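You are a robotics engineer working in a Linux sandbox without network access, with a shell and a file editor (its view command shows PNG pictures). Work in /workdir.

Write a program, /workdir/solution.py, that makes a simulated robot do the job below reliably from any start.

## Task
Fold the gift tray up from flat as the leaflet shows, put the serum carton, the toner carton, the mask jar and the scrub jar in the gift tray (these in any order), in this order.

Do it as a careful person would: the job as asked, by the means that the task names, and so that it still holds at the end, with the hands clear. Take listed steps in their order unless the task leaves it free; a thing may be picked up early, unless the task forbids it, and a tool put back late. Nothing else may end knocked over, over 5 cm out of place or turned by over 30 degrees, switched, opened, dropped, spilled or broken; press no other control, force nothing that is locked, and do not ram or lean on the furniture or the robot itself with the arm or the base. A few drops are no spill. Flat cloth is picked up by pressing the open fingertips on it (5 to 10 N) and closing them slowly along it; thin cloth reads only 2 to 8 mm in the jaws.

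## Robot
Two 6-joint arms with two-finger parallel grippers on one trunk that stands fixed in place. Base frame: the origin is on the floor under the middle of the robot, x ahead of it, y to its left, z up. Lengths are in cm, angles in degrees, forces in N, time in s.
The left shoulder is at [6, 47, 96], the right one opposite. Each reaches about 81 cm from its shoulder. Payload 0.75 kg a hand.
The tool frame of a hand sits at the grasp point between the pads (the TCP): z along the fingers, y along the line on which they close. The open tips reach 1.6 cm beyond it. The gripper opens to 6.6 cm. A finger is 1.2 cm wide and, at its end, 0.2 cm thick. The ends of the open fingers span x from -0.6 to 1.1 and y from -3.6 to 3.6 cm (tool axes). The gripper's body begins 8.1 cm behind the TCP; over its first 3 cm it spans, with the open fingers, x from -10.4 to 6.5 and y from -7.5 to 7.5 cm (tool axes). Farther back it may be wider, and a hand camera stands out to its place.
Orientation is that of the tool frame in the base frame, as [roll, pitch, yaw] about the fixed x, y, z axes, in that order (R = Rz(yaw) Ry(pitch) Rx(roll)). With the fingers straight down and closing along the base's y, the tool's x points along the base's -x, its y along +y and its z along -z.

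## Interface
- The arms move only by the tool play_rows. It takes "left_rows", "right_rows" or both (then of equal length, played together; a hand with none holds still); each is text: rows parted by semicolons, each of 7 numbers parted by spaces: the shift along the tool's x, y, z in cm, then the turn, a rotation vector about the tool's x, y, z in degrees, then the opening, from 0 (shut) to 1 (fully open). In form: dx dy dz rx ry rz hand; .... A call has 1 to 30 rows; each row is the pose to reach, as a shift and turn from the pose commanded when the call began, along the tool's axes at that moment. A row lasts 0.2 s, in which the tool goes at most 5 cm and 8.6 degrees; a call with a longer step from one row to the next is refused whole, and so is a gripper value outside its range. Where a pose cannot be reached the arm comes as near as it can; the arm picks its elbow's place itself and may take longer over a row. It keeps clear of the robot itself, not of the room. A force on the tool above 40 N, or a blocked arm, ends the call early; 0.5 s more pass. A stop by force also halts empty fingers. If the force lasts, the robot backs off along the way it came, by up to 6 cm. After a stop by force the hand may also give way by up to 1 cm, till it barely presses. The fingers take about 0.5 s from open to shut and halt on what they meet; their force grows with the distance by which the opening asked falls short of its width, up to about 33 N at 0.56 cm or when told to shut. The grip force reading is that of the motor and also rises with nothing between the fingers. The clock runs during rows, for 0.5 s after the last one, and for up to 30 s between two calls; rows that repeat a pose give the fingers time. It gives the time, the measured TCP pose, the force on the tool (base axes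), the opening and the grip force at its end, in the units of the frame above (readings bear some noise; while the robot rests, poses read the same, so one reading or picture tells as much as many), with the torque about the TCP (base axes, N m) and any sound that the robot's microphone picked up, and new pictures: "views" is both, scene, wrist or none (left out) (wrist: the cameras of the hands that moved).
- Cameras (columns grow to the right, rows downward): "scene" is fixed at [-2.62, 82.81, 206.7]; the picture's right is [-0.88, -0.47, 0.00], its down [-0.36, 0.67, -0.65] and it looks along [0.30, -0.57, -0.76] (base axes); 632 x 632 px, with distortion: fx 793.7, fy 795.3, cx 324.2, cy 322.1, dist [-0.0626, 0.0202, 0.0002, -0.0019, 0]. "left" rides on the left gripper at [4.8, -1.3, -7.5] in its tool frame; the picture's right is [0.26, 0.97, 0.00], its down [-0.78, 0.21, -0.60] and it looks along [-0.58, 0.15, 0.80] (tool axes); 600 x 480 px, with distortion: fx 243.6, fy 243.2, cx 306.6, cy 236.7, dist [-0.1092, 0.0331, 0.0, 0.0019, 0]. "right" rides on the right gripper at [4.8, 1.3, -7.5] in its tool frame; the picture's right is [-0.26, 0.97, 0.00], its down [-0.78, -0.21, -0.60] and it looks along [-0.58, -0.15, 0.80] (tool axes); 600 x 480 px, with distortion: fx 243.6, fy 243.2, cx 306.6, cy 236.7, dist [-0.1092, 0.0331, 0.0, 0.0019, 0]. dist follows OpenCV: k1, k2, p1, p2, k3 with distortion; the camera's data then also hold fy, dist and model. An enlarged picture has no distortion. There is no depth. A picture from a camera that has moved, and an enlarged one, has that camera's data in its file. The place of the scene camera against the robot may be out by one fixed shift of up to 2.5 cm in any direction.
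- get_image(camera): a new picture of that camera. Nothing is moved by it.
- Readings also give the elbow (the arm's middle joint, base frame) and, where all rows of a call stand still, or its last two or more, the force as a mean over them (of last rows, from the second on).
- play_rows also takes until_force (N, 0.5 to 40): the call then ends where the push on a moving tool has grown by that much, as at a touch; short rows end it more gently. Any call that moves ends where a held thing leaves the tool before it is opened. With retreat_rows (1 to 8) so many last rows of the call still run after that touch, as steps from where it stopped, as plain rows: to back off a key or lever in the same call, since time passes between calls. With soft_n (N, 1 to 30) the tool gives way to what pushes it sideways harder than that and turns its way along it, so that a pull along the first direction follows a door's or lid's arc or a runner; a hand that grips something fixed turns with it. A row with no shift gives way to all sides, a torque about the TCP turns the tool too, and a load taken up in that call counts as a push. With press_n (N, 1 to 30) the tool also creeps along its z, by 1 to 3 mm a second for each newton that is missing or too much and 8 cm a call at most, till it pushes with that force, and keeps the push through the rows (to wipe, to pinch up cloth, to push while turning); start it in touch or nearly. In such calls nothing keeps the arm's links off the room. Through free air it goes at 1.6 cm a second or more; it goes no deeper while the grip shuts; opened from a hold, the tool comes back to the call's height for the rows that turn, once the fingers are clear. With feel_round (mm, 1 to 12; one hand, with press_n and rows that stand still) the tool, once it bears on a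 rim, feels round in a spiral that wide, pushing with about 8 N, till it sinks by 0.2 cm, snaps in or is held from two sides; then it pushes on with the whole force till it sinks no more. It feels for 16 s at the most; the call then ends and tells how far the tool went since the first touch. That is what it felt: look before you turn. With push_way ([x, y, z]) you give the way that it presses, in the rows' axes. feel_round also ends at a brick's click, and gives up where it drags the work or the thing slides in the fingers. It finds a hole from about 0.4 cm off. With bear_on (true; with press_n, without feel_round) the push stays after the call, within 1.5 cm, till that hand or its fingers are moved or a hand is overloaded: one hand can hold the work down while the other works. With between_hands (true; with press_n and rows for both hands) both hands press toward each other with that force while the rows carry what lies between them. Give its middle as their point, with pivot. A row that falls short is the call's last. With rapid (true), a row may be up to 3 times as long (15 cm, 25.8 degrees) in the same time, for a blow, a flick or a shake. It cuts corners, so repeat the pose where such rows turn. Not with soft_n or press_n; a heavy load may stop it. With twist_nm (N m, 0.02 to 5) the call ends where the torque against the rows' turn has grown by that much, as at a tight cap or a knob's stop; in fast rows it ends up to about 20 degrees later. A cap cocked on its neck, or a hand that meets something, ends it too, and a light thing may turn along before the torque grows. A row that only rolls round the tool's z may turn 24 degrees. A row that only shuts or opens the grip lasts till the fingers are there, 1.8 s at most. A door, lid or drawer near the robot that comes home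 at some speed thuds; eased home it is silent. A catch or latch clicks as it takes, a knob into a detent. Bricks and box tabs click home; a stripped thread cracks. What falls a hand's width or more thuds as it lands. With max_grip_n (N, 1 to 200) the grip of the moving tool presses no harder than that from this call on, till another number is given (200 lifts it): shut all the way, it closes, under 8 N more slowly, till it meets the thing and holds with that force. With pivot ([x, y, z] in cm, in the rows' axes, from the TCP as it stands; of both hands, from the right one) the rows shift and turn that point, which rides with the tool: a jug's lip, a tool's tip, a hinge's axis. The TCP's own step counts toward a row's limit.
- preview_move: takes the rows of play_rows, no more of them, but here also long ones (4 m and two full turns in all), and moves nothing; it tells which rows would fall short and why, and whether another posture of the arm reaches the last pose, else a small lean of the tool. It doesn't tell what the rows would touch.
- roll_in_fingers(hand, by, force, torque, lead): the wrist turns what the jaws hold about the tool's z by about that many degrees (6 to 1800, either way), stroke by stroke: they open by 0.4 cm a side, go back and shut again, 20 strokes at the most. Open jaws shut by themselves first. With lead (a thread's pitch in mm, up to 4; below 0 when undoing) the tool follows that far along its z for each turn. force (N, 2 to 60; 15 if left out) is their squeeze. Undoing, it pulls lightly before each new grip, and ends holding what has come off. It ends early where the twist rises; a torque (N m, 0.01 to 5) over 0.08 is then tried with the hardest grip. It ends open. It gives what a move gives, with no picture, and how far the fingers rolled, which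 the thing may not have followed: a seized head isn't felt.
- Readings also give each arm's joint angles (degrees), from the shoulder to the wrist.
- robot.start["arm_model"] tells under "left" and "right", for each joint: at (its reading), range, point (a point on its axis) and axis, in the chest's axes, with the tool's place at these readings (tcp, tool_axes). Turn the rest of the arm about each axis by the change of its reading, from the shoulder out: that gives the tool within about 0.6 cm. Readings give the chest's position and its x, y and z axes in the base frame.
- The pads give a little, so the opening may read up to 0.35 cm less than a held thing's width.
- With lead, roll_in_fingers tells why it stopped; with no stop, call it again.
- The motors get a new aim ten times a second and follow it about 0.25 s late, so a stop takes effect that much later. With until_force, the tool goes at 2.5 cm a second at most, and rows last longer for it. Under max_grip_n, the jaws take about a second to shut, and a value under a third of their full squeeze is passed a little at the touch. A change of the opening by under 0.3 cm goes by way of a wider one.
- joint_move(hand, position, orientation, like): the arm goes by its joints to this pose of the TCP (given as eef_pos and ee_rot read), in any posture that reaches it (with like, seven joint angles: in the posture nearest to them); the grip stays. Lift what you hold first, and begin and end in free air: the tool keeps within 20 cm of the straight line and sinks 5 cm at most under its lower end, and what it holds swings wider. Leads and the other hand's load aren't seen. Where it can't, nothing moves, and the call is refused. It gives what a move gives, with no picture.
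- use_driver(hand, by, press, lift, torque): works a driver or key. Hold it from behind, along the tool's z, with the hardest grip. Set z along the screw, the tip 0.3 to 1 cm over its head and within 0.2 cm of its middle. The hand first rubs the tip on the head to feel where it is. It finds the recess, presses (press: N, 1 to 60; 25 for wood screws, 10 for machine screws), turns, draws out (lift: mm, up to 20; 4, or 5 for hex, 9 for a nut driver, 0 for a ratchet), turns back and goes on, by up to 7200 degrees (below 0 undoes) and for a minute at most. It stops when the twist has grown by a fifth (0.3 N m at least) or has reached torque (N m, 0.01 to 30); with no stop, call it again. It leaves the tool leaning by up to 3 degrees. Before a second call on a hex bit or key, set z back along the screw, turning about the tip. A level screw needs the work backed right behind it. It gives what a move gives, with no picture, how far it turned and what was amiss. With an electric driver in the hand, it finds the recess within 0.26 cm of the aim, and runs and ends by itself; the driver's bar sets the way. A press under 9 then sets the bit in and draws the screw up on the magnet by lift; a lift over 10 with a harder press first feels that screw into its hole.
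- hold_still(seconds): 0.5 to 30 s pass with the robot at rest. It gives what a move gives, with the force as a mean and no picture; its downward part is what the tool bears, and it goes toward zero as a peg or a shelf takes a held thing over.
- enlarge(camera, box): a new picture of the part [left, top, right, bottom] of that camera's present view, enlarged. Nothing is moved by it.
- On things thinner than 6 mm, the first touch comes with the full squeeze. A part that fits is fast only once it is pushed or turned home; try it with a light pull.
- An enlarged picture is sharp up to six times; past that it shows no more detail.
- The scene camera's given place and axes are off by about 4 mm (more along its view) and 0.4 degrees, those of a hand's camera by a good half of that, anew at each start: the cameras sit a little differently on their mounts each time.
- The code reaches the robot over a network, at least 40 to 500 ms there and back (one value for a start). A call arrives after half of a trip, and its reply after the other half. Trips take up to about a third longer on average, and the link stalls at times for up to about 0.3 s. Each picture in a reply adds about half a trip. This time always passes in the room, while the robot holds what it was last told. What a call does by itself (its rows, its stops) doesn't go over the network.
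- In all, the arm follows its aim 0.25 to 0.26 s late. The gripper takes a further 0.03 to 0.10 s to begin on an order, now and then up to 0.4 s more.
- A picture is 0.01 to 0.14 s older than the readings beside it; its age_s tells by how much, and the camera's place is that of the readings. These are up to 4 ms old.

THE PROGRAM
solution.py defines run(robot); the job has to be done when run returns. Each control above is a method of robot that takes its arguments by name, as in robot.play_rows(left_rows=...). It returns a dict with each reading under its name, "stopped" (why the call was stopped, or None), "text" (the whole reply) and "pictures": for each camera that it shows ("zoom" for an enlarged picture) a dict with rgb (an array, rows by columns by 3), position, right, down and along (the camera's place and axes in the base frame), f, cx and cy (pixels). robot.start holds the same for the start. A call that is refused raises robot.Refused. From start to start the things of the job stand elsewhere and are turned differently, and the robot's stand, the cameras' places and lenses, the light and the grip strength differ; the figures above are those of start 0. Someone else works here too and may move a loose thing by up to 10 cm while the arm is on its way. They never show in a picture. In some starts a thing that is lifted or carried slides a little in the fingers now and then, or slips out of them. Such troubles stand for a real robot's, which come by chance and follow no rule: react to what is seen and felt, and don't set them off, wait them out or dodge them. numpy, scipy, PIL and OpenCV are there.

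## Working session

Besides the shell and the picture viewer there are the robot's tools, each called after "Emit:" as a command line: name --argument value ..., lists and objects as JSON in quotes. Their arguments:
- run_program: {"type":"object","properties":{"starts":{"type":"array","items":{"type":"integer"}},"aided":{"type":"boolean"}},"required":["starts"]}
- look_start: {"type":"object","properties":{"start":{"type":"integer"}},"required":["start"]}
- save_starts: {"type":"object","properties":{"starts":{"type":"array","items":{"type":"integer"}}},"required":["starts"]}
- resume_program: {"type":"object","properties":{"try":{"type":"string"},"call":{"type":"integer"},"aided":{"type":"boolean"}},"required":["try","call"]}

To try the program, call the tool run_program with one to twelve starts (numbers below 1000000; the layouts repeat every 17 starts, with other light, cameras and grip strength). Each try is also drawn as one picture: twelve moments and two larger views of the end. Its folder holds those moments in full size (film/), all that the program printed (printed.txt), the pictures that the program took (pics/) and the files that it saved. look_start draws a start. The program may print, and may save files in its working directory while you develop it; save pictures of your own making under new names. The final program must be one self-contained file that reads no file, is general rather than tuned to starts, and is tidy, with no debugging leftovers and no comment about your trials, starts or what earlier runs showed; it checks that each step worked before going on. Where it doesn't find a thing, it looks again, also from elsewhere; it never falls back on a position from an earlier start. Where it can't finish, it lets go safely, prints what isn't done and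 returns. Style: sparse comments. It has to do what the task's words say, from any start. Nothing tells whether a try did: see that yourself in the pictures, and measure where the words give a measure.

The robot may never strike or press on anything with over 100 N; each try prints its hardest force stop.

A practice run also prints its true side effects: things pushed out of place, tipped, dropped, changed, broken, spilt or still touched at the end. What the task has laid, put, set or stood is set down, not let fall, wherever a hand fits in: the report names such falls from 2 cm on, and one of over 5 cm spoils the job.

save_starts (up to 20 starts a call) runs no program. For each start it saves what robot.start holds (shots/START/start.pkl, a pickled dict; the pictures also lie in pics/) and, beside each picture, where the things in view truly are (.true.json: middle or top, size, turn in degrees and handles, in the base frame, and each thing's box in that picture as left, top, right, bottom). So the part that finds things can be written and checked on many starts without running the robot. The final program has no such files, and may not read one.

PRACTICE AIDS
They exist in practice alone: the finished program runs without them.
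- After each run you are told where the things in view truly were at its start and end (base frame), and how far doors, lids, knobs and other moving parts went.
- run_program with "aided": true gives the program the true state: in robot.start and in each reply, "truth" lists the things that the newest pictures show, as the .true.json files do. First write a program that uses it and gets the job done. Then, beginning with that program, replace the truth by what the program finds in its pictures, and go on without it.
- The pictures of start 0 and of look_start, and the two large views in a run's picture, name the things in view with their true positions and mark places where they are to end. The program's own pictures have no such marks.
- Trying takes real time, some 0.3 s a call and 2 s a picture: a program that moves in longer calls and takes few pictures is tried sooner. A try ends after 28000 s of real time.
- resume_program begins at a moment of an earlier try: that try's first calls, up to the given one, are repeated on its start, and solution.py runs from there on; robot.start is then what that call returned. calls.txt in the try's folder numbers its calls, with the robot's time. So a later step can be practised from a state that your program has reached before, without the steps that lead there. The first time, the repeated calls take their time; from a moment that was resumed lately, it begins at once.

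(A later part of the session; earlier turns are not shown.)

Emit:
run_program --starts '[16,7]' --aided true

```text
start 16: the program crashed; ended at 133 s after 59 calls; force stops 0; side effects: gift tray is still touched; gift tray front is still touched; gift tray left front ear is still touched; picture: runs/034_start16/film.png
truly, at the start (base frame, cm): gift tray middle [43.8, -9.3, 74.9], turned -89.0 degrees; serum carton middle [41.3, 32.9, 75.7], turned -177.0 degrees; gift tray inside top [44.2, -9.3, 75.1], turned -89.0 degrees; toner carton middle [60.9, -30.5, 76.5], turned -88.0 degrees; mask jar middle [31.8, 21.2, 76.8], turned 28.0 degrees; scrub jar middle [61.0, -40.9, 76.8], turned 49.0 degrees; gift tray left front ear middle [34.1, 6.0, 74.9], turned to 0.0 degrees (shut 90.0, open 0.0); gift tray left inner wall middle [43.6, 11.6, 74.9], turned to 0.0 degrees (shut 90.0, open 0.0); gift tray left wall top middle [43.6, 8.7, 74.9], turned to 0.0 degrees (shut 90.0, open 0.0); gift tray left outer wall middle [43.7, 5.9, 74.9], turned to 0.0 degrees (shut 90.0, open 0.0); gift tray front wall middle [34.1, -9.4, 74.9], turned to 0.0 degrees (shut 90.0, open 0.0); gift tray right front ear middle [34.4, -24.8, 74.9], turned to 0.0 degrees (shut 90.0, open 0.0); gift tray left back ear middle [53.3, 6.2, 74.9], turned to 0.0 degrees (shut 90.0, open 0.0); gift tray right outer wall middle [44.0, -24.4, 74.9], turned to 0.0 degrees (shut 90.0, open 0.0); blue work board middle [45.8, -9.3, 74.4], turned -89.0 degrees; gift tray right wall top middle [44.0, -27.3, 74.9], turned to 0.0 degrees (shut 90.0, open 0.0)
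truly, at the end (base frame, cm): gift tray middle [44.3, -9.1, 74.9], turned -91.0 degrees; serum carton middle [41.3, 32.9, 75.7], turned -177.0 degrees; gift tray inside top [44.7, -9.1, 75.1], turned -91.0 degrees; toner carton middle [60.8, -30.6, 76.5], turned -88.0 degrees; mask jar middle [31.8, 21.1, 76.8], turned 28.0 degrees; scrub jar middle [61.0, -41.0, 76.8], turned 49.0 degrees; gift tray left front ear middle [37.5, 0.1, 77.4], turned to 172.0 degrees (shut 90.0, open 0.0); gift tray right front ear middle [39.7, -20.9, 77.7], turned to 96.9 degrees (shut 90.0, open 0.0); gift tray right back ear middle [48.4, -21.3, 77.9], turned to 92.5 degrees (shut 90.0, open 0.0); gift tray right outer wall middle [43.9, -24.3, 75.0], turned to 0.1 degrees (shut 90.0, open 0.0); blue work board middle [45.8, -9.3, 74.4], turned -89.0 degrees; gift tray front wall middle [36.8, -8.9, 77.5], turned to 83.5 degrees (shut 90.0, open 0.0); gift tray left outer wall middle [44.7, 6.0, 75.0], turned to 0.3 degrees (shut 90.0, open 0.0); gift tray right wall top middle [43.8, -27.1, 75.0], turned to 1.0 degrees (shut 90.0, open 0.0); gift tray back wall middle [51.8, -9.3, 77.5], turned to 80.6 degrees (shut 90.0, open 0.0); gift tray left wall top middle [44.7, 8.9, 75.0], turned to 0.0 degrees (shut 90.0, open 0.0)
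truly, parts that move: gift tray left front ear turns from 90 (shut) to 0 (open) degrees: 0 at the start, -44.3 to 172 on the way, 172 at the end; gift tray left inner wall turns from 90 (shut) to 0 (open) degrees: 0 at the start, 0 to 0 on the way, -0 at the end; gift tray left wall top turns from 90 (shut) to 0 (open) degrees: 0 at the start, 0 to 0 on the way, 0 at the end; gift tray left outer wall turns from 90 (shut) to 0 (open) degrees: 0 at the start, 0 to 2.3 on the way, 0.3 at the end; gift tray front wall turns from 90 (shut) to 0 (open) degrees: 0 at the start, 0 to 151.9 on the way, 83.5 at the end; gift tray right front ear turns from 90 (shut) to 0 (open) degrees: 0 at the start, -44.3 to 172 on the way, 96.9 at the end; gift tray left back ear turns from 90 (shut) to 0 (open) degrees: 0 at the start, -29.1 to 0.5 on the way, -27.4 at the end; gift tray right outer wall turns from 90 (shut) to 0 (open) degrees: 0 at the start, -0.2 to 2 on the way, 0.1 at the end
 park l [ 0.  14.1 13. ] e[0.  0.1 0. ] F[ 6. -7. -1.] q5=64 bw=81 fw=81 lbe=-27 lfe=-30 rbe=92 rfe=98 T44.3,-9.0,-1
[51] park r [ -0.1 -13.7  12.9] e[-0.1  0.3 -0.1] F[ 5.  4. -2.] q5=54 bw=81 fw=81 lbe=-27 lfe=-30 rbe=92 rfe=98 T44.3,-9.0,-1
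[52] fold_ears l [-0.  11.1  9.1] e[-0.   0.1  0.1] F[ 1. -0.  2.] q5=55 bw=81 fw=81 lbe=-27 lfe=-30 rbe=92 rfe=98 T44.3,-9.0,-1
[53] hold r [-0.3 -6.8  2.4] e[-0.3  0.2 -0.1] F[2. 1. 2.] q5=39 bw=81 fw=81 lbe=-27 lfe=-30 rbe=92 rfe=98 T44.3,-9.0,-1
[54] hold r [-0.5 -7.2  0.5] e[-0.5 -0.2  0.2] F[-6. -6. 20.] q5=38 bw=81 fw=82 lbe=-27 lfe=-30 rbe=92 rfe=98 T44.3,-9.0,-1
[55] hold r [-0.5 -7.2  0.5] e[-0.1  0.   0. ] F[ 7.  9. 11.] q5=36 bw=81 fw=82 lbe=-27 lfe=-30 rbe=92 rfe=98 T44.3,-9.0,-1
[56] fold_ear l [-10.6  10.3   1.6] e[-0.2 -0.  -0. ] F[ 0. -1.  2.] q5=38 bw=81 fw=82 lbe=-27 lfe=-30 rbe=92 rfe=98 T44.3,-9.0,-1
[57] fold_ear l [-10.1  15.2   1.6][-5.2 15.1  1.6] e[-0.3 -0.  -0. ] F[-6.  5.  2.] q5=38 bw=81 fw=92 lbe=-27 lfe=54 rbe=92 rfe=97 T44.3,-9.1,-1
[58] fold_ear l [-10.2   8.3   1.5][-4.1  8.3  1.5] e[ 0.3  0.3 -0.1] F[-4.  6.  1.] q5=44 bw=81 fw=82 lbe=-27 lfe=147 rbe=92 rfe=97 T44.3,-9.1,-1
   >> stopped in row 8 (left hand): the held thing left the tool; the commanded pose is now the measured one
[59] fold_ear l [-7.4  8.1  1.7][-6.4  8.1  1.7] e[-0.1  0.  -0. ] F[-1.  1.  1.] q5=45 bw=81 fw=84 lbe=-27 lfe=172 rbe=92 rfe=97 T44.3,-9.1,-1
Traceback (most recent call last):
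  File "solution.py", line 496, in run
    S.park(); S.glance(); S.fold_ears(s)
                          ~~~~~~~~~~~^^^
  File "solution.py", line 436, in fold_ears
    self.fold_ear(side, wall)
    ~~~~~~~~~~~~~^^^^^^^^^^^^
  File "solution.py", line 429, in fold_ear
    self.go(side, ways[10:13], 1)
    ~~~~~~~^^^^^^^^^^^^^^^^^^^^^^
  File "solution.py", line 276, in go
    return self.rig.move({side: ways}, step, **options)
           ~~~~~~~~~~~~~^^^^^^^^^^^^^^^^^^^^^^^^^^^^^^^
  File "solution.py", line 471, in move
    try: return Rig.move(S,ways,step,**o)
                ~~~~~~~~^^^^^^^^^^^^^^^^^
  File "solution.py", line 243, in move
    raise Trouble(reply['stopped'] or 'out of reach')
<run_path>.Trouble: stopped in row 8 (left hand): the held thing left the tool; the commanded pose is now the measured one

start 7: the program crashed; ended at 108 s after 48 calls; force stops 0; side effects: gift tray is still touched; gift tray back is still touched; gift tray right back ear is still touched; picture: runs/034_start7/film.png
truly, at the start (base frame, cm): gift tray middle [38.6, -2.1, 74.9], turned -90.0 degrees; serum carton middle [33.0, 35.6, 76.3], turned 27.0 degrees; gift tray inside top [39.0, -2.1, 75.1], turned -90.0 degrees; toner carton middle [47.7, -38.5, 76.5], turned -43.0 degrees; mask jar middle [48.2, 32.8, 76.8], turned -82.0 degrees; scrub jar middle [52.5, -24.9, 76.8], turned -165.0 degrees; gift tray right outer wall middle [38.7, -17.2, 74.9], turned to 0.0 degrees (shut 90.0, open 0.0); gift tray right wall top middle [38.7, -20.1, 74.9], turned to -0.0 degrees (shut 90.0, open 0.0); gift tray right inner wall middle [38.8, -22.9, 74.9], turned to 0.0 degrees (shut 90.0, open 0.0); gift tray right front ear middle [29.1, -17.6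, 74.9], turned to 0.0 degrees (shut 90.0, open 0.0); gift tray right back ear middle [48.3, -17.4, 74.9], turned to 0.0 degrees (shut 90.0, open 0.0); gift tray left front ear middle [28.9, 13.3, 74.9], turned to 0.0 degrees (shut 90.0, open 0.0); gift tray left outer wall middle [38.5, 13.1, 74.9], turned to 0.0 degrees (shut 90.0, open 0.0); gift tray left wall top middle [38.4, 16.0, 74.9], turned to -0.0 degrees (shut 90.0, open 0.0); blue work board middle [40.6, -2.1, 74.4], turned -90.0 degrees; gift tray left inner wall middle [38.4, 18.8, 74.9], turned to -0.0 degrees (shut 90.0, open 0.0)
truly, at the end (base frame, cm): gift tray middle [39.3, -2.3, 74.9], turned -93.0 degrees; serum carton middle [33.0, 35.6, 76.3], turned 26.0 degrees; gift tray inside top [39.7, -2.3, 75.1], turned -93.0 degrees; toner carton middle [47.6, -38.6, 76.5], turned -42.0 degrees; mask jar middle [48.2, 32.8, 76.8], turned -82.0 degrees; scrub jar middle [52.4, -24.9, 76.8], turned -165.0 degrees; gift tray right back ear middle [45.8, -11.7, 77.4], turned to 172.0 degrees (shut 90.0, open 0.0); gift tray left outer wall middle [40.1, 12.9, 75.0], turned to 0.1 degrees (shut 90.0, open 0.0); blue work board middle [40.6, -2.1, 74.4], turned -90.0 degrees; gift tray back wall middle [46.8, -2.7, 77.5], turned to 82.2 degrees (shut 90.0, open 0.0); gift tray left wall top middle [40.3, 15.7, 75.0], turned to -0.1 degrees (shut 90.0, open 0.0); gift tray right outer wall middle [38.5, -17.4, 74.9], turned to -0.0 degrees (shut 90.0, open 0.0); gift tray left back ear middle [48.7, 12.5, 77.2], turned to -20.1 degrees (shut 90.0, open 0.0); gift tray left front ear middle [30.6, 13.7, 75.0], turned to 0.0 degrees (shut 90.0, open 0.0); gift tray right wall top middle [38.3, -20.3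, 74.9], turned to 0.0 degrees (shut 90.0, open 0.0); gift tray left inner wall middle [40.5, 18.6, 75.0], turned to -0.0 degrees (shut 90.0, open 0.0)
truly, parts that move: gift tray right outer wall turns from 90 (shut) to 0 (open) degrees: 0 at the start, 0 to 2.1 on the way, -0 at the end; gift tray right wall top turns from 90 (shut) to 0 (open) degrees: -0 at the start, -0 to 0.1 on the way, 0 at the end; gift tray right inner wall turns from 90 (shut) to 0 (open) degrees: 0 at the start, 0 to 0 on the way, 0 at the end; gift tray right front ear turns from 90 (shut) to 0 (open) degrees: 0 at the start, 0 to 0 on the way, 0 at the end; gift tray right back ear turns from 90 (shut) to 0 (open) degrees: 0 at the start, -30.4 to 172 on the way, 172 at the end; gift tray left front ear turns from 90 (shut) to 0 (open) degrees: 0 at the start, 0 to 0 on the way, 0 at the end; gift tray left outer wall turns from 90 (shut) to 0 (open) degrees: 0 at the start, 0 to 2 on the way, 0.1 at the end; gift tray left wall top turns from 90 (shut) to 0 (open) degrees: -0 at the start, -0.1 to -0 on the way, -0.1 at the end
 hold l [-0.3  7.6  0.1] e[-0.3  0.6 -0.2] F[-4.  5. 12.] q5=38 bw=78 lbe=-20 rbe=-20 T39.4,-2.4,-3
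[39] hold l [-0.6  8.1  0.1] e[-0.2  0.5 -0.4] F[  6. -10.   9.] q5=37 bw=78 lbe=-20 rbe=-20 T39.4,-2.4,-3
[40] fold_ear r [-10.3 -10.2   1.6] e[-0.   0.1  0. ] F[0. 1. 2.] q5=23 bw=78 lbe=-20 rbe=-20 T39.4,-2.4,-3
[41] fold_ear r [ -4.9 -15.2   1.6][ -9.9 -15.2   1.6] e[-0. -0. -0.] F[-3. -3.  0.] q5=24 bw=78 lbe=-20 rbe=-20 T39.4,-2.4,-3
[42] fold_ear r [-4.4 -8.   1.5][-10.4  -8.    1.5] e[ 0.   0.  -0.1] F[-4. -5.  2.] q5=28 bw=78 lbe=-20 rbe=-20 T39.4,-2.3,-3
[43] fold_ear r [-6.7 -8.   1.7][-7.5 -8.   1.7] e[ 0.1  0.  -0.1] F[-1. -1. -2.] q5=28 bw=78 lbe=-20 rbe=-20 T39.4,-2.3,-3
[44] fold_ear r [-3.7 -7.   8. ][-10.3  -7.    8. ] e[-0.1  0.   0. ] F[ 4.  5. -2.] q5=38 bw=78 lbe=-20 rbe=-20 T39.3,-2.3,-3
[45] fold_ear r [ 10.2 -10.5   1.4] e[-0.1 -0.2 -0.2] F[-1. -1.  2.] q5=48 bw=78 lbe=-20 rbe=-20 T39.3,-2.3,-3
[46] fold_ear r [ 10.2 -15.4   1.7][  5.2 -15.3   1.7] e[ 0.3 -0.2  0.1] F[ 7.  3. -4.] q5=41 bw=89 lbe=-20 rbe=46 T39.3,-2.3,-3
[47] fold_ear r [10.3 -8.2  1.4][ 4.2 -8.2  1.4] e[-0.1 -0.2 -0.2] F[-6. -5.  2.] q5=45 bw=78 lbe=-20 rbe=145 T39.3,-2.3,-3
   >> stopped in row 8 (right hand): the held thing left the tool; the commanded pose is now the measured one
[48] fold_ear r [ 7.4 -8.1  1.6][ 6.4 -8.1  1.6] e[-0.  -0.  -0.1] F[-2. -0.  2.] q5=44 bw=82 lbe=-20 rbe=172 T39.3,-2.3,-3
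Traceback (most recent call last):
  File "solution.py", line 496, in run
    S.park(); S.glance(); S.fold_ears(s)
                          ~~~~~~~~~~~^^^
  File "solution.py", line 436, in fold_ears
    self.fold_ear(side, wall)
    ~~~~~~~~~~~~~^^^^^^^^^^^^
  File "solution.py", line 429, in fold_ear
    self.go(side, ways[10:13], 1)
    ~~~~~~~^^^^^^^^^^^^^^^^^^^^^^
  File "solution.py", line 276, in go
    return self.rig.move({side: ways}, step, **options)
           ~~~~~~~~~~~~~^^^^^^^^^^^^^^^^^^^^^^^^^^^^^^^
  File "solution.py", line 471, in move
    try: return Rig.move(S,ways,step,**o)
                ~~~~~~~~^^^^^^^^^^^^^^^^^
  File "solution.py", line 243, in move
    raise Trouble(reply['stopped'] or 'out of reach')
<run_path>.Trouble: stopped in row 8 (right hand): the held thing left the tool; the commanded pose is now the measured one
```

```bash
cd /workdir; ls; ls src dev; wc -l src/*.py; cat src/a_kin.py
```

```text
dev
mk
mk2
mont
pics
runs
shots
solution.py
src
start0
dev:
aid.py
arm.py
com.py
e1.py
e10.py
e11.py
e12.py
e13.py
e14.py
e15.py
e16.py
e17.py
e2.py
e3.py
e4.py
e5.py
e6.py
e7.py
e8.py
e9.py
fake.py
fold.py
k1.py
kin.py
lib0.py
res16.py
rig.py

src:
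a_kin.py
b_model.py
c_fold.py
  244 src/a_kin.py
   12 src/b_model.py
  187 src/c_fold.py
  443 total
"""Folds the gift tray up from its flat blank and packs the two cartons and the two jars into it."""
import cv2
import numpy as np
from scipy.spatial.transform import Rotation as Rot

LEFT, RIGHT = 1, -1
FRONT, BACK = -1, 1
SIDES = {LEFT: 'left', RIGHT: 'right'}
JOINTS = [0, 1, 3, 4, 5, 6]
STIFFNESS = np.array([70, 265, 227, 10, 37, 10.0])  # N m per radian
OPEN = 6.6
DOWN = np.diag([-1.0, 1.0, -1.0])
UP = np.array([0, 0, 1.0])


class Trouble(Exception):
    """A move could not be made as planned; the step may be tried again."""


class GiveUp(Exception):
    """The job cannot be finished."""


def sin(degrees):
    return np.sin(np.radians(degrees))


def cos(degrees):
    return np.cos(np.radians(degrees))


def turn(axis, degrees):
    x, y, z = axis
    K = np.array([[0, -z, y], [z, 0, -x], [-y, x, 0]])
    return np.eye(3) + sin(degrees) * K + (1 - cos(degrees)) * K @ K


def Rx(degrees):
    return turn((1, 0, 0), degrees)


def Ry(degrees):
    return turn((0, 1, 0), degrees)


def Rz(degrees):
    return turn((0, 0, 1), degrees)


def rotvec(R):
    return np.degrees(cv2.Rodrigues(R)[0].ravel())


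def rotation(vector):
    return cv2.Rodrigues(np.radians(np.asarray(vector, float)))[0]


# ---------------------------------------------------------------- arms

class Arm:
    def __init__(self, model, chest):
        self.at = np.array(model['at'])[JOINTS]
        self.range = np.array(model['range'])[JOINTS]
        self.axis = np.array(model['axis'])[JOINTS]
        self.axis /= np.linalg.norm(self.axis, axis=1)[:, None]
        self.point = np.array(model['point'])[JOINTS] + chest
        self.tcp = np.array(model['tcp']) + chest
        self.tool = Rot.from_matrix(np.array(model['tool_axes']).T).as_matrix()

    def chain(self, q):
        R, t, axes, points = np.eye(3), np.zeros(3), [], []
        for axis, point, change in zip(self.axis, self.point, q - self.at):
            axis, point = R @ axis, R @ point + t
            axes.append(axis)
            points.append(point)
            Q = rotation(axis * change)
            R, t = Q @ R, Q @ (t - point) + point
        return R @ self.tcp + t, R @ self.tool, np.array(axes), np.array(points)

    def pose(self, q):
        return self.chain(q)[:2]

    def solve(self, p, R, q):
        """Joint angles for a pose, near q; None where they are out of range or the wrist is nearly straight."""
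        for _ in range(40):
            x, M, axes, points = self.chain(q)
            error = np.r_[p - x, 20 * np.radians(rotvec(R @ M.T))]
            if np.abs(error).max() < 0.003:
                inside = (q > self.range[:, 0] + 2).all() and (q < self.range[:, 1] - 2).all()
                return q if inside and q[4] > 8 else None
            J = np.vstack([np.cross(axes, x - points).T, 20 * axes.T])
            step = np.degrees(np.linalg.solve(J.T @ J + 0.05 * np.eye(6), J.T @ error))
            q = q + step * min(1, 25 / np.abs(step).max())
        return None

    def aim(self, q, way, wrench):
        """The pose to command so that the soft joints, moving this way under this load, come to q."""
        x, _, axes, points = self.chain(q)
        lever = np.einsum('ij,ij->i', np.cross(x - points, -UP), axes) / 50
        load = 0.35 * lever[1] + 0.65 * np.cross(points[4] - points[1], -UP) @ axes[1] / 50
        sag = np.array([0, 0.1 - 1.28 * load, -0.5, 0.04 - 1.2 * lever[3], -1.2 * lever[4], 0])
        friction = np.array([0.22, 0.75 * load, 0.42, 0.12, 0.1, 0.22])
        torque = (np.cross(axes, x - points) @ wrench[:3] + axes @ wrench[3:]) / 100
        return self.pose(q + sag + friction * way + np.degrees(torque / STIFFNESS))


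class Way:
    """A waypoint: the TCP's pose, the opening in cm, and a push to exert at a point beside the TCP."""

    def __init__(self, p, R, gap, push=(0, 0, 0), lever=(0, 0, 0), rows=1):
        self.p, self.R, self.gap, self.rows = np.array(p, float), R, gap, rows
        self.wrench = np.r_[push, np.cross(lever, push)]


def tip_offset(R, finger, gap):
    """From the TCP to the lowest corner of a fingertip; finger is its side on the tool's y."""
    return R @ [0.25, finger * gap / 2, 1.6] - UP * (0.7 * abs(R[2, 0]) + 0.1 * abs(R[2, 1]))


def tip(point, R, gap=0, finger=0, push=(0, 0, 0), rows=1):
    offset = tip_offset(R, finger, gap)
    return Way(point - offset, R, gap, push, offset, rows)


def hand_points(p, R, gap):
    """Points on the surface of a hand: fingers, rail, both cameras and motor."""
    points = []
    for back in np.arange(0, 9.8, 0.8):
        for x in (-0.6 - 0.3 * back, 0.25, 1.1 + 0.15 * back):
            for y in (gap / 2, gap / 2 + 0.2 + 0.23 * back):
                points += [(x, y, 1.6 - back), (x, -y, 1.6 - back)]
    for low, high in (((-3, -7.5, -11), (3, 7.5, -8.1)), ((-11.3, -2.7, -15), (-3, 2.7, -8.1)),
                      ((3, -2.2, -10), (6.6, 2.2, -6.6)), ((-3.5, -3.5, -22), (3.5, 3.5, -11))):
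        grid = np.meshgrid(*[np.linspace(a, b, int((b - a) / 1.8) + 2) for a, b in zip(low, high)])
        points += list(np.reshape(grid, (3, -1)).T)
    return p + np.array(points) @ R.T


class Hand:
    def __init__(self, side, start):
        self.name = SIDES[side]
        self.arm = Arm(start['arm_model'][self.name], np.array(start['chest position']))
        self.read(start)
        self.gap = min(OPEN, self.width)
        self.rest()

    def read(self, reply):
        self.p = np.array(reply[self.name + '_eef_pos'], float)
        self.R = Rot.from_euler('xyz', reply[self.name + '_ee_rot'], degrees=True).as_matrix()
        self.q = np.array(reply[self.name + '_joint angles'])[JOINTS]
        self.force = np.array(reply[self.name + '_contact_force'], float)
        self.width = reply[self.name + '_width']

    def rest(self, command=None):
        self.goal, self.way, self.wrench = self.q, np.zeros(6), np.zeros(6)
        self.command = command or self.arm.aim(self.q, self.way, self.wrench)

    def tip(self, finger=0):
        return self.p + tip_offset(self.R, finger, self.width)

    def reaches(self, ways):
        q = self.arm.at
        for way in ways:
            q = self.arm.solve(way.p, way.R, q)
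            if q is None:
                return False
        return True

    def plan(self, ways, step):
        """Joint angles, opening and wrench for each row on straight lines through the waypoints."""
        p, R = self.arm.pose(self.goal)
        q, gap, wrench, path = self.goal, self.gap, self.wrench, []
        for way in ways:
            spin = rotvec(R.T @ way.R)
            rows = int(np.ceil(max(np.linalg.norm(way.p - p) / step, np.linalg.norm(spin) / 7, way.rows,
                                   np.linalg.norm((way.wrench - wrench)[:3]) / 5)))
            for f in np.arange(1, rows + 1) / rows:
                q = self.arm.solve(p + (way.p - p) * f, R @ rotation(spin * f), q)
                if q is None:
                    raise Trouble(f'the {self.name} hand cannot reach {np.round(way.p, 1)}')
                path.append((q, gap + (way.gap - gap) * f, wrench + (way.wrench - wrench) * f))
            p, R, gap, wrench = way.p, way.R, way.gap, way.wrench
        return path

    def commands(self, path):
        """The poses to command for a path, no farther apart than a row may go."""
        (p0, R0), out = self.command, []
        for q, gap, self.wrench in path:
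            self.way = np.clip(self.way + (q - self.goal) / 0.08, -1, 1)
            self.goal = q
            p, R = self.arm.aim(q, self.way, self.wrench)
            spin = rotvec(R0.T @ R)
            parts = int(max(np.linalg.norm(p - p0) / 4.8, np.linalg.norm(spin) / 8.3)) + 1
            out += [(p0 + (p - p0) * f, R0 @ rotation(spin * f), gap) for f in np.arange(1, parts + 1) / parts]
            p0, R0 = p, R
        return out

    def rows(self, commands):
        p0, R0 = self.command
        rows = [[*(R0.T @ (p - p0)), *rotvec(R0.T @ R), np.clip(gap / OPEN, 0, 1)] for p, R, gap in commands]
        self.command, self.gap = commands[-1][:2], commands[-1][2]
        return ';'.join(' '.join(f'{x:.3f}' for x in row) for row in rows)


class Rig:
    def __init__(self, robot):
        self.robot = robot
        self.hands = {side: Hand(side, robot.start) for side in SIDES}

    def call(self, control, **arguments):
        try:
            reply = getattr(self.robot, control)(**arguments)
        except self.robot.Refused as refusal:
            raise Trouble(str(refusal))
        if 'left_eef_pos' in reply:
            for hand in self.hands.values():
                hand.read(reply)
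        return reply

    def jump(self, side, way):
        hand = self.hands[side]
        q = hand.arm.solve(way.p, way.R, hand.arm.at)
        if q is None:
            raise Trouble(f'the {hand.name} hand cannot reach {np.round(way.p, 1)}')
        self.call('joint_move', hand=hand.name, position=way.p.tolist(), like=np.insert(q, 2, 0).tolist(),
                  orientation=Rot.from_matrix(way.R).as_euler('xyz', degrees=True).tolist())
        hand.rest((way.p, way.R))

    def move(self, ways, step=3.5, **options):
        """Moves the hands, given as {side: waypoints}, together; returns the text of the replies."""
        paths = {self.hands[side]: self.hands[side].plan(some, step) for side, some in ways.items()}
        commands = {hand: hand.commands(path) for hand, path in paths.items()}
        length, text = max(map(len, commands.values())), ''
        for first in range(0, length, 30):
            rows = {hand.name + '_rows': hand.rows([some[min(i, len(some) - 1)]
                                                    for i in range(first, min(first + 30, length))])
                    for hand, some in commands.items()}
            reply = self.call('play_rows', **rows, **options)
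            text += reply['text']
            if reply['stopped'] or 'out of reach' in reply['text']:
                for hand in commands:
                    hand.rest((hand.p, hand.R) if 'measured one' in reply['text'] else None)
                raise Trouble(reply['stopped'] or 'out of reach')
        return text
```

```bash
cd /workdir; cat src/b_model.py src/c_fold.py; cat dev/aid.py; cat dev/e17.py; cat mk2; cat dev/res16.py | cut -c1-200
```

```text
# ---------------------------------------------------------------- the tray

HALF_WIDTH, HALF_LENGTH, WALL = 7.15, 12.55, 5.0


class Tray:
    def __init__(self, origin, yaw):
        self.origin, self.yaw, self.angle = np.array(origin, float), yaw, {}

    @property
    def axes(self):
        return Rz(self.yaw)
# ---------------------------------------------------------------- folding

class Folder:
    """The folding moves. Places are in the tray's frame: u to the back, v to the left, z above the board."""

    def at(self, u, v, z):
        return self.tray.origin + self.tray.axes @ [u, v, z]

    def local(self, point):
        return self.tray.axes.T @ (point - self.tray.origin)

    def posture(self, side, lean, pitch=0, spin=90):
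        """Leaning toward the hand's own side, pitched to the back; the jaws close along u (spin 90) or v (0)."""
        return self.tray.axes @ Rx(-side * lean) @ Ry(pitch) @ Rz(-side * spin) @ DOWN

    def tip(self, u, v, z, R, gap=0, finger=0, push=(0, 0, 0), rows=1):
        return tip(self.at(u, v, z), R, gap, finger, self.tray.axes @ push, rows)

    def go(self, side, ways, step=3.5, **options):
        return self.rig.move({side: ways}, step, **options)

    def choose(self, side, make, options):
        """The first option whose waypoints the hand reaches clear of the goods, else the clearest it reaches."""
        best, best_room = None, -np.inf
        for option in options:
            ways = make(*option)
            if self.rig.hands[side].reaches(ways):
                room = self.room(ways)
                if room > best_room:
                    best, best_room = option, room
                if room > 0.6:
                    break
        if best is None:
            raise Trouble(f'the {SIDES[side]} hand cannot reach its work')
        return best

    def hold(self, side, u, v, lean, pitch=0, force=28, height=8):
        def make(lean, pitch):
            R = self.posture(side, lean, pitch)
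            return [self.tip(u, v, height, R), self.tip(u, v, 2.5, R), self.tip(u, v, 0.3, R, push=(0, 0, -6))]

        ways = make(*self.choose(side, make, [(lean + a, pitch - b) for a, b in ((0, 0), (0, 10), (5, 20), (8, 30))]))
        self.go(side, ways[:2])
        self.go(side, ways[2:], 0.7)
        u, v, _ = self.local(self.rig.hands[side].tip())
        self.go(side, [self.tip(u, v, 0.45, ways[0].R, push=(0, 0, -force), rows=3)])

    def let_go(self, side, height=8):
        hand = self.rig.hands[side]
        R = hand.arm.pose(hand.goal)[1]
        u, v, z = self.local(hand.tip())
        self.go(side, [self.tip(u, v, z, R, hand.gap), self.tip(u, v, max(z, height), R, hand.gap)])

    def raise_base(self, holder, v):
        """With the back wall held down, lifts the front edge by friction, so that the back crease takes a set.
        Ends with a finger under the front wall."""
        side, reach = -holder, HALF_WIDTH * 2 + WALL
        self.hold(holder, HALF_WIDTH + 3, v + holder, 30, -5, height=4)
        v, edge = v + 3 * side, -HALF_WIDTH - WALL
        R = self.posture(side, 20, -8)

        def finger(u, z, push=(0, 0, 0), R=R):
            return self.tip(u, v, z, R, OPEN, -side, push)

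        def arc(angle, force, lower=0):
            return finger(HALF_WIDTH - reach * cos(angle), floor + reach * sin(angle) - lower,
                          (force * cos(angle), 0, 1.5 - force * sin(angle)))

        self.go(side, [finger(edge - 1.1, 6), finger(edge - 1.1, 2)])
        self.go(side, [finger(edge - 1.1, -0.2, (0, 0, -3))], 0.8)
        floor = self.local(self.rig.hands[side].tip(-side))[2]
        self.go(side, [finger(edge, floor, (3, 0, -3)), finger(edge, floor, (7, 0, -3))], 1)
        self.go(side, [arc(a, 7) for a in range(2, 13, 2)], 0.5)
        self.go(side, [arc(a, 7) for a in range(14, 45, 2)], 0.8)
        steep = self.posture(side, 20, -15)
        self.go(side, [arc(a, 3) for a in range(40, 20, -4)] + [finger(edge - 0.3, 4), finger(edge + 0.5, 0.8, R=steep)], 1.6)
        return v

    def plow(self, side, wall, v, angle, lean, slope=15):
        """Carries the raised edge of a long wall up on the pad of the outer finger and pushes the wall over."""
        hand, finger = self.rig.hands[side], wall * side
        R = self.posture(side, lean, wall * slope)

        def way(u, z, push=(0, 0)):
            return self.tip(wall * u, v, z, R, OPEN, finger, (-wall * push[0], 0, push[1]))

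        start = max(0.15, WALL * sin(angle) - 1.5)
        ways = []
        for a in np.arange(angle, 90 - slope, 6):
            below = min(1.5, WALL * sin(a) - start + 0.15, 0.8 + (a - angle) / 40 + start)
            z = 0.15 + WALL * sin(a) - below
            lift = 0 if a == angle else np.interp(a, [10, 50], [4, 0])
            ways.append(way(HALF_WIDTH + WALL * cos(a) - below * np.tan(np.radians(slope)), z, (np.interp(a, [30, 70], [7, 5]), lift)))
        for a in range(85, 116, 10):
            ways.append(way(HALF_WIDTH + 3.6 * cos(a) + 0.15, 0.15 + 3.6 * sin(a), (5 * sin(a), 5 * cos(a))))
        return ways, [way(7.5, 3.8), way(11.8, 3.8), way(11.8, 7)]

    def crease(self, side, wall, v):
        """Presses a half raised long wall nearly flat onto the base, so that it stands upright when let go."""
        def make(lean, pitch):
            R = self.posture(side, lean, wall * pitch)

            def on(a, force):
                return self.tip(wall * (HALF_WIDTH + 4.2 * cos(a) + 0.2 * sin(a)), v, 0.15 + 4.2 * sin(a) - 0.2 * cos(a), R,
                                push=(-wall * force * sin(a), 0, force * cos(a)))

            return ([self.tip(wall * 12, v, 7, R), self.tip(wall * 12, v, 3, R)] + [on(a, 4) for a in range(60, 141, 10)]
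                    + [on(150, 15), on(154, 23), on(154, 23)] + [on(a, 0) for a in (140, 120, 100, 80)] + [self.tip(wall * 9, v, 8, R)])

        ways = make(*self.choose(side, make, [(20, 12), (28, 12), (28, 5), (35, 0)]))
        self.go(side, ways[:2])
        self.go(side, ways[2:-5], 1)
        self.go(side, ways[-5:], 1.6)

    def fold_front_wall(self):
        holder = RIGHT if self.tray.origin[1] < 0 else LEFT
        side = -holder
        v = self.raise_base(holder, np.clip(-self.tray.origin[1], -4, 4))
        self.glance()
        ways, back = self.plow(side, FRONT, v, 30, 20)
        R = ways[0].R
        self.go(side, [self.tip(-10.9, v, 0.6, R, OPEN, -side)], 1)
        self.let_go(holder, 4)
        self.hold(holder, 2, v + 6 * holder, 35, 10, height=4)
        self.go(side, ways, 0.8)
        self.go(side, back)
        self.glance()
        self.crease(side, FRONT, v)
        self.let_go(holder)

    def fold_back_wall(self):
        angle = self.tray.angle['wall', BACK]
        side = RIGHT if self.tray.origin[1] < 0 else LEFT
        edge = HALF_WIDTH + WALL * cos(angle)

        def make(v, lean):
            ways, back = self.plow(side, BACK, v, angle, lean)
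            down = [self.tip(edge + 1, v, z, ways[0].R, OPEN, side) for z in (7, 2.5, 0.2)]
            return down + ways + back

        v, lean = self.choose(side, make, [(side * v, lean) for v in (6, 9, 3, 0, 11, -3) for lean in (20, 30)])
        ways = make(v, lean)
        self.hold(-side, -2, v - 6 * side, 35, -10)
        self.go(side, ways[:2])
        self.go(side, ways[2:4], 0.8)
        self.go(side, ways[4:-3], 0.8)
        self.go(side, ways[-3:])
        self.glance()
        self.crease(side, BACK, v)
        self.let_go(-side)

    def fold_ear(self, side, wall):
        """Sweeps an ear round its crease with the inner finger and pinches it against its wall."""
        def make(lean, pitch):
            R, slant = self.posture(side, lean, pitch), np.tan(np.radians(pitch))

            def sweep(u, v, gap, z=1.6):
                return self.tip(wall * u + slant * (z - 3), side * v, z, R, gap, -wall * side)

            def pinch(gap, rows):
                return self.tip(wall * HALF_WIDTH + slant * 1.8, side * 8, 1.8, R, gap, rows=rows)

            return [sweep(10.3, 10.3, 0, 7), sweep(10.3, 10.3, 0),
                    sweep(10.5, 13.3, 0), sweep(9.5, 15.2, 0), sweep(7.2, 15.9, 2), sweep(4.9, 15.2, 5),
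                    sweep(3.4, 13, OPEN), sweep(3.2, 11, OPEN), sweep(3.8, 9, OPEN), sweep(4.4, 8, 6),
                    pinch(4, 1), pinch(1.3, 3), pinch(0.9, 4),
                    sweep(4.4, 8, 6), sweep(3.6, 7, OPEN, 2), sweep(3.6, 5.5, OPEN, 4), sweep(3.6, 7, OPEN, 8)]

        ways = make(*self.choose(side, make, [(20, 0), (25, -5), (30, -10), (35, -15), (35, -25)]))
        self.go(side, ways[:2])
        self.go(side, ways[2:6], 1)
        self.go(side, ways[6:10], 1)
        self.go(side, ways[10:13], 1)
        self.go(side, ways[13:], 1.2)

    def fold_ears(self, side):
        self.go(side, [self.tip(0, side * 11, 9, self.posture(side, 25))])
        self.hold(-side, 0, -side * 7, 25, force=18, height=9)
        for wall in (FRONT, BACK):
            self.fold_ear(side, wall)
        self.let_go(-side, 9)

    def park(self):
        ways = {}
        for side, hand in self.rig.hands.items():
            ways[side] = [self.tip(0, side * 14, 13, self.posture(side, 20))]
        self.rig.move(ways)
import pickle
np.set_printoptions(precision=1, suppress=True, linewidth=200)
KEYS={'front wall':('wall',-1),'back wall':('wall',1)}
for s,n in SIDES.items():
    KEYS.update({n+' front ear':('ear',s,-1),n+' back ear':('ear',s,1),n+' outer wall':('outer',s),n+' wall top':('top',s),n+' inner wall':('inner',s)})
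class DevRig(Rig):
    def __init__(S,robot):
        if 'arm_model' not in robot.start: robot.start['arm_model']=ARM_MODEL
        Rig.__init__(S,robot); S.truth={}; S.n=0; S.upd(robot.start); S.job=None
        S.sc=robot.start.get('pictures',{}).get('scene') or {k:np.array(v) if isinstance(v,list) else v for k,v in SCENE.items()}
    def upd(S,r):
        for t in r.get('truth') or []: S.truth[t['name']]=t
    def call(S,control,**a):
        r=Rig.call(S,control,**a); S.n+=1; S.upd(r)
        for l in r['text'].split('\n'):
            if 'sound' in l or 'heard' in l or 'click' in l or l.startswith('stopped'): print('   >>',l[:200])
        return r
    def ang(S):
        if 'gift tray' not in S.truth: return ''
        T=S.truth['gift tray']
        return ' '.join(f"{''.join(w[0] for w in n.split()[2:])}={t['now']:.0f}" for n,t in sorted(S.truth.items()) if abs(t.get('now',0))>1.5)+f" T{T['centre'][0]},{T['centre'][1]},{T['yaw']+90:.0f}"
    def move(S,ways,step=3.5,**o):
        import sys
        f=sys._getframe(1)
        while f.f_code.co_name in('go',): f=f.f_back
        try: return Rig.move(S,ways,step,**o)
        finally:
            for s in ways:
                H=S.hands[s]
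                print(f'[{S.n}] {f.f_code.co_name} {H.name[0]} {S.job.local(H.tip(-1))}{S.job.local(H.tip(1)) if H.width>0.3 else ""} e{H.p-H.arm.pose(H.goal)[0]} F{H.force.round()} q5={H.q[4]:.0f}',S.ang())
    def zoom(S,P,half):
        c=S.sc; d=np.array(P,float)-c['position']; z=d@c['along']
        u=c['cx']+c['f']*(d@c['right'])/z; v=c['cy']+c['f']*(d@c['down'])/z; r=c['f']*half/z
        return S.call('enlarge',camera='scene',box=[int(max(0,u-r)),int(max(0,v-r)),int(min(631,u+r)),int(min(631,v+r))])
class Aided(Folder):
    def __init__(S,robot,rig=None):
        S.rig=(rig or DevRig)(robot); S.rig.job=S
        if 'gift tray' not in S.rig.truth: S.rig.call('get_image',camera='scene')
        S.glance()
    def glance(S):
        T=S.rig.truth['gift tray']; c=np.array([*T['centre'][:2],74.8]); S.tray=Tray(c,T['yaw']+90)
        if T['centre'][2]>75.3: S.tray.origin[0]-=7.15*(1-cos(T['tilt']))
        for n,k in KEYS.items(): S.tray.angle[k]=S.rig.truth.get('gift tray '+n,{}).get('now',0)
    def room(S,ways): return 9
def run(robot):
    robot.Refused
    S=Aided(robot)
    for s in SIDES: S.rig.jump(s,S.tip(0,s*14,14,S.posture(s,20)))
    S.fold_front_wall(); S.park(); S.glance(); S.fold_back_wall()
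    for s in (-1,1):
        S.park(); S.glance(); S.fold_ears(s)
    S.park(); S.rig.zoom(S.at(0,0,3),25)
#!/bin/bash
cd /workdir; cat src/a_kin.py src/b_model.py src/c_fold.py dev/res16.py dev/aid.py "$@" > solution.py
ARM_MODEL={'left': {'at': [52.77, 21.49, 0.01, 76.76, -0.09, 83.03, 52.63], 'range': [[-175.0, 175.0], [-104.0, 70.0], [0.0, 0.0], [2.0, 178.0], [-175.0, 175.0], [-105.0, 126.0], [-175.0, 175.0]], 'po
SCENE={'position': [26.08, -10.82, 181.94], 'right': [0.0578, -0.9983, 0.0], 'down': [-0.9811, -0.0568, -0.1847], 'along': [0.1844, 0.0107, -0.9828], 'f': 562.7, 'cx': 324.2, 'cy': 322.1, 'fy': 563.8,
```

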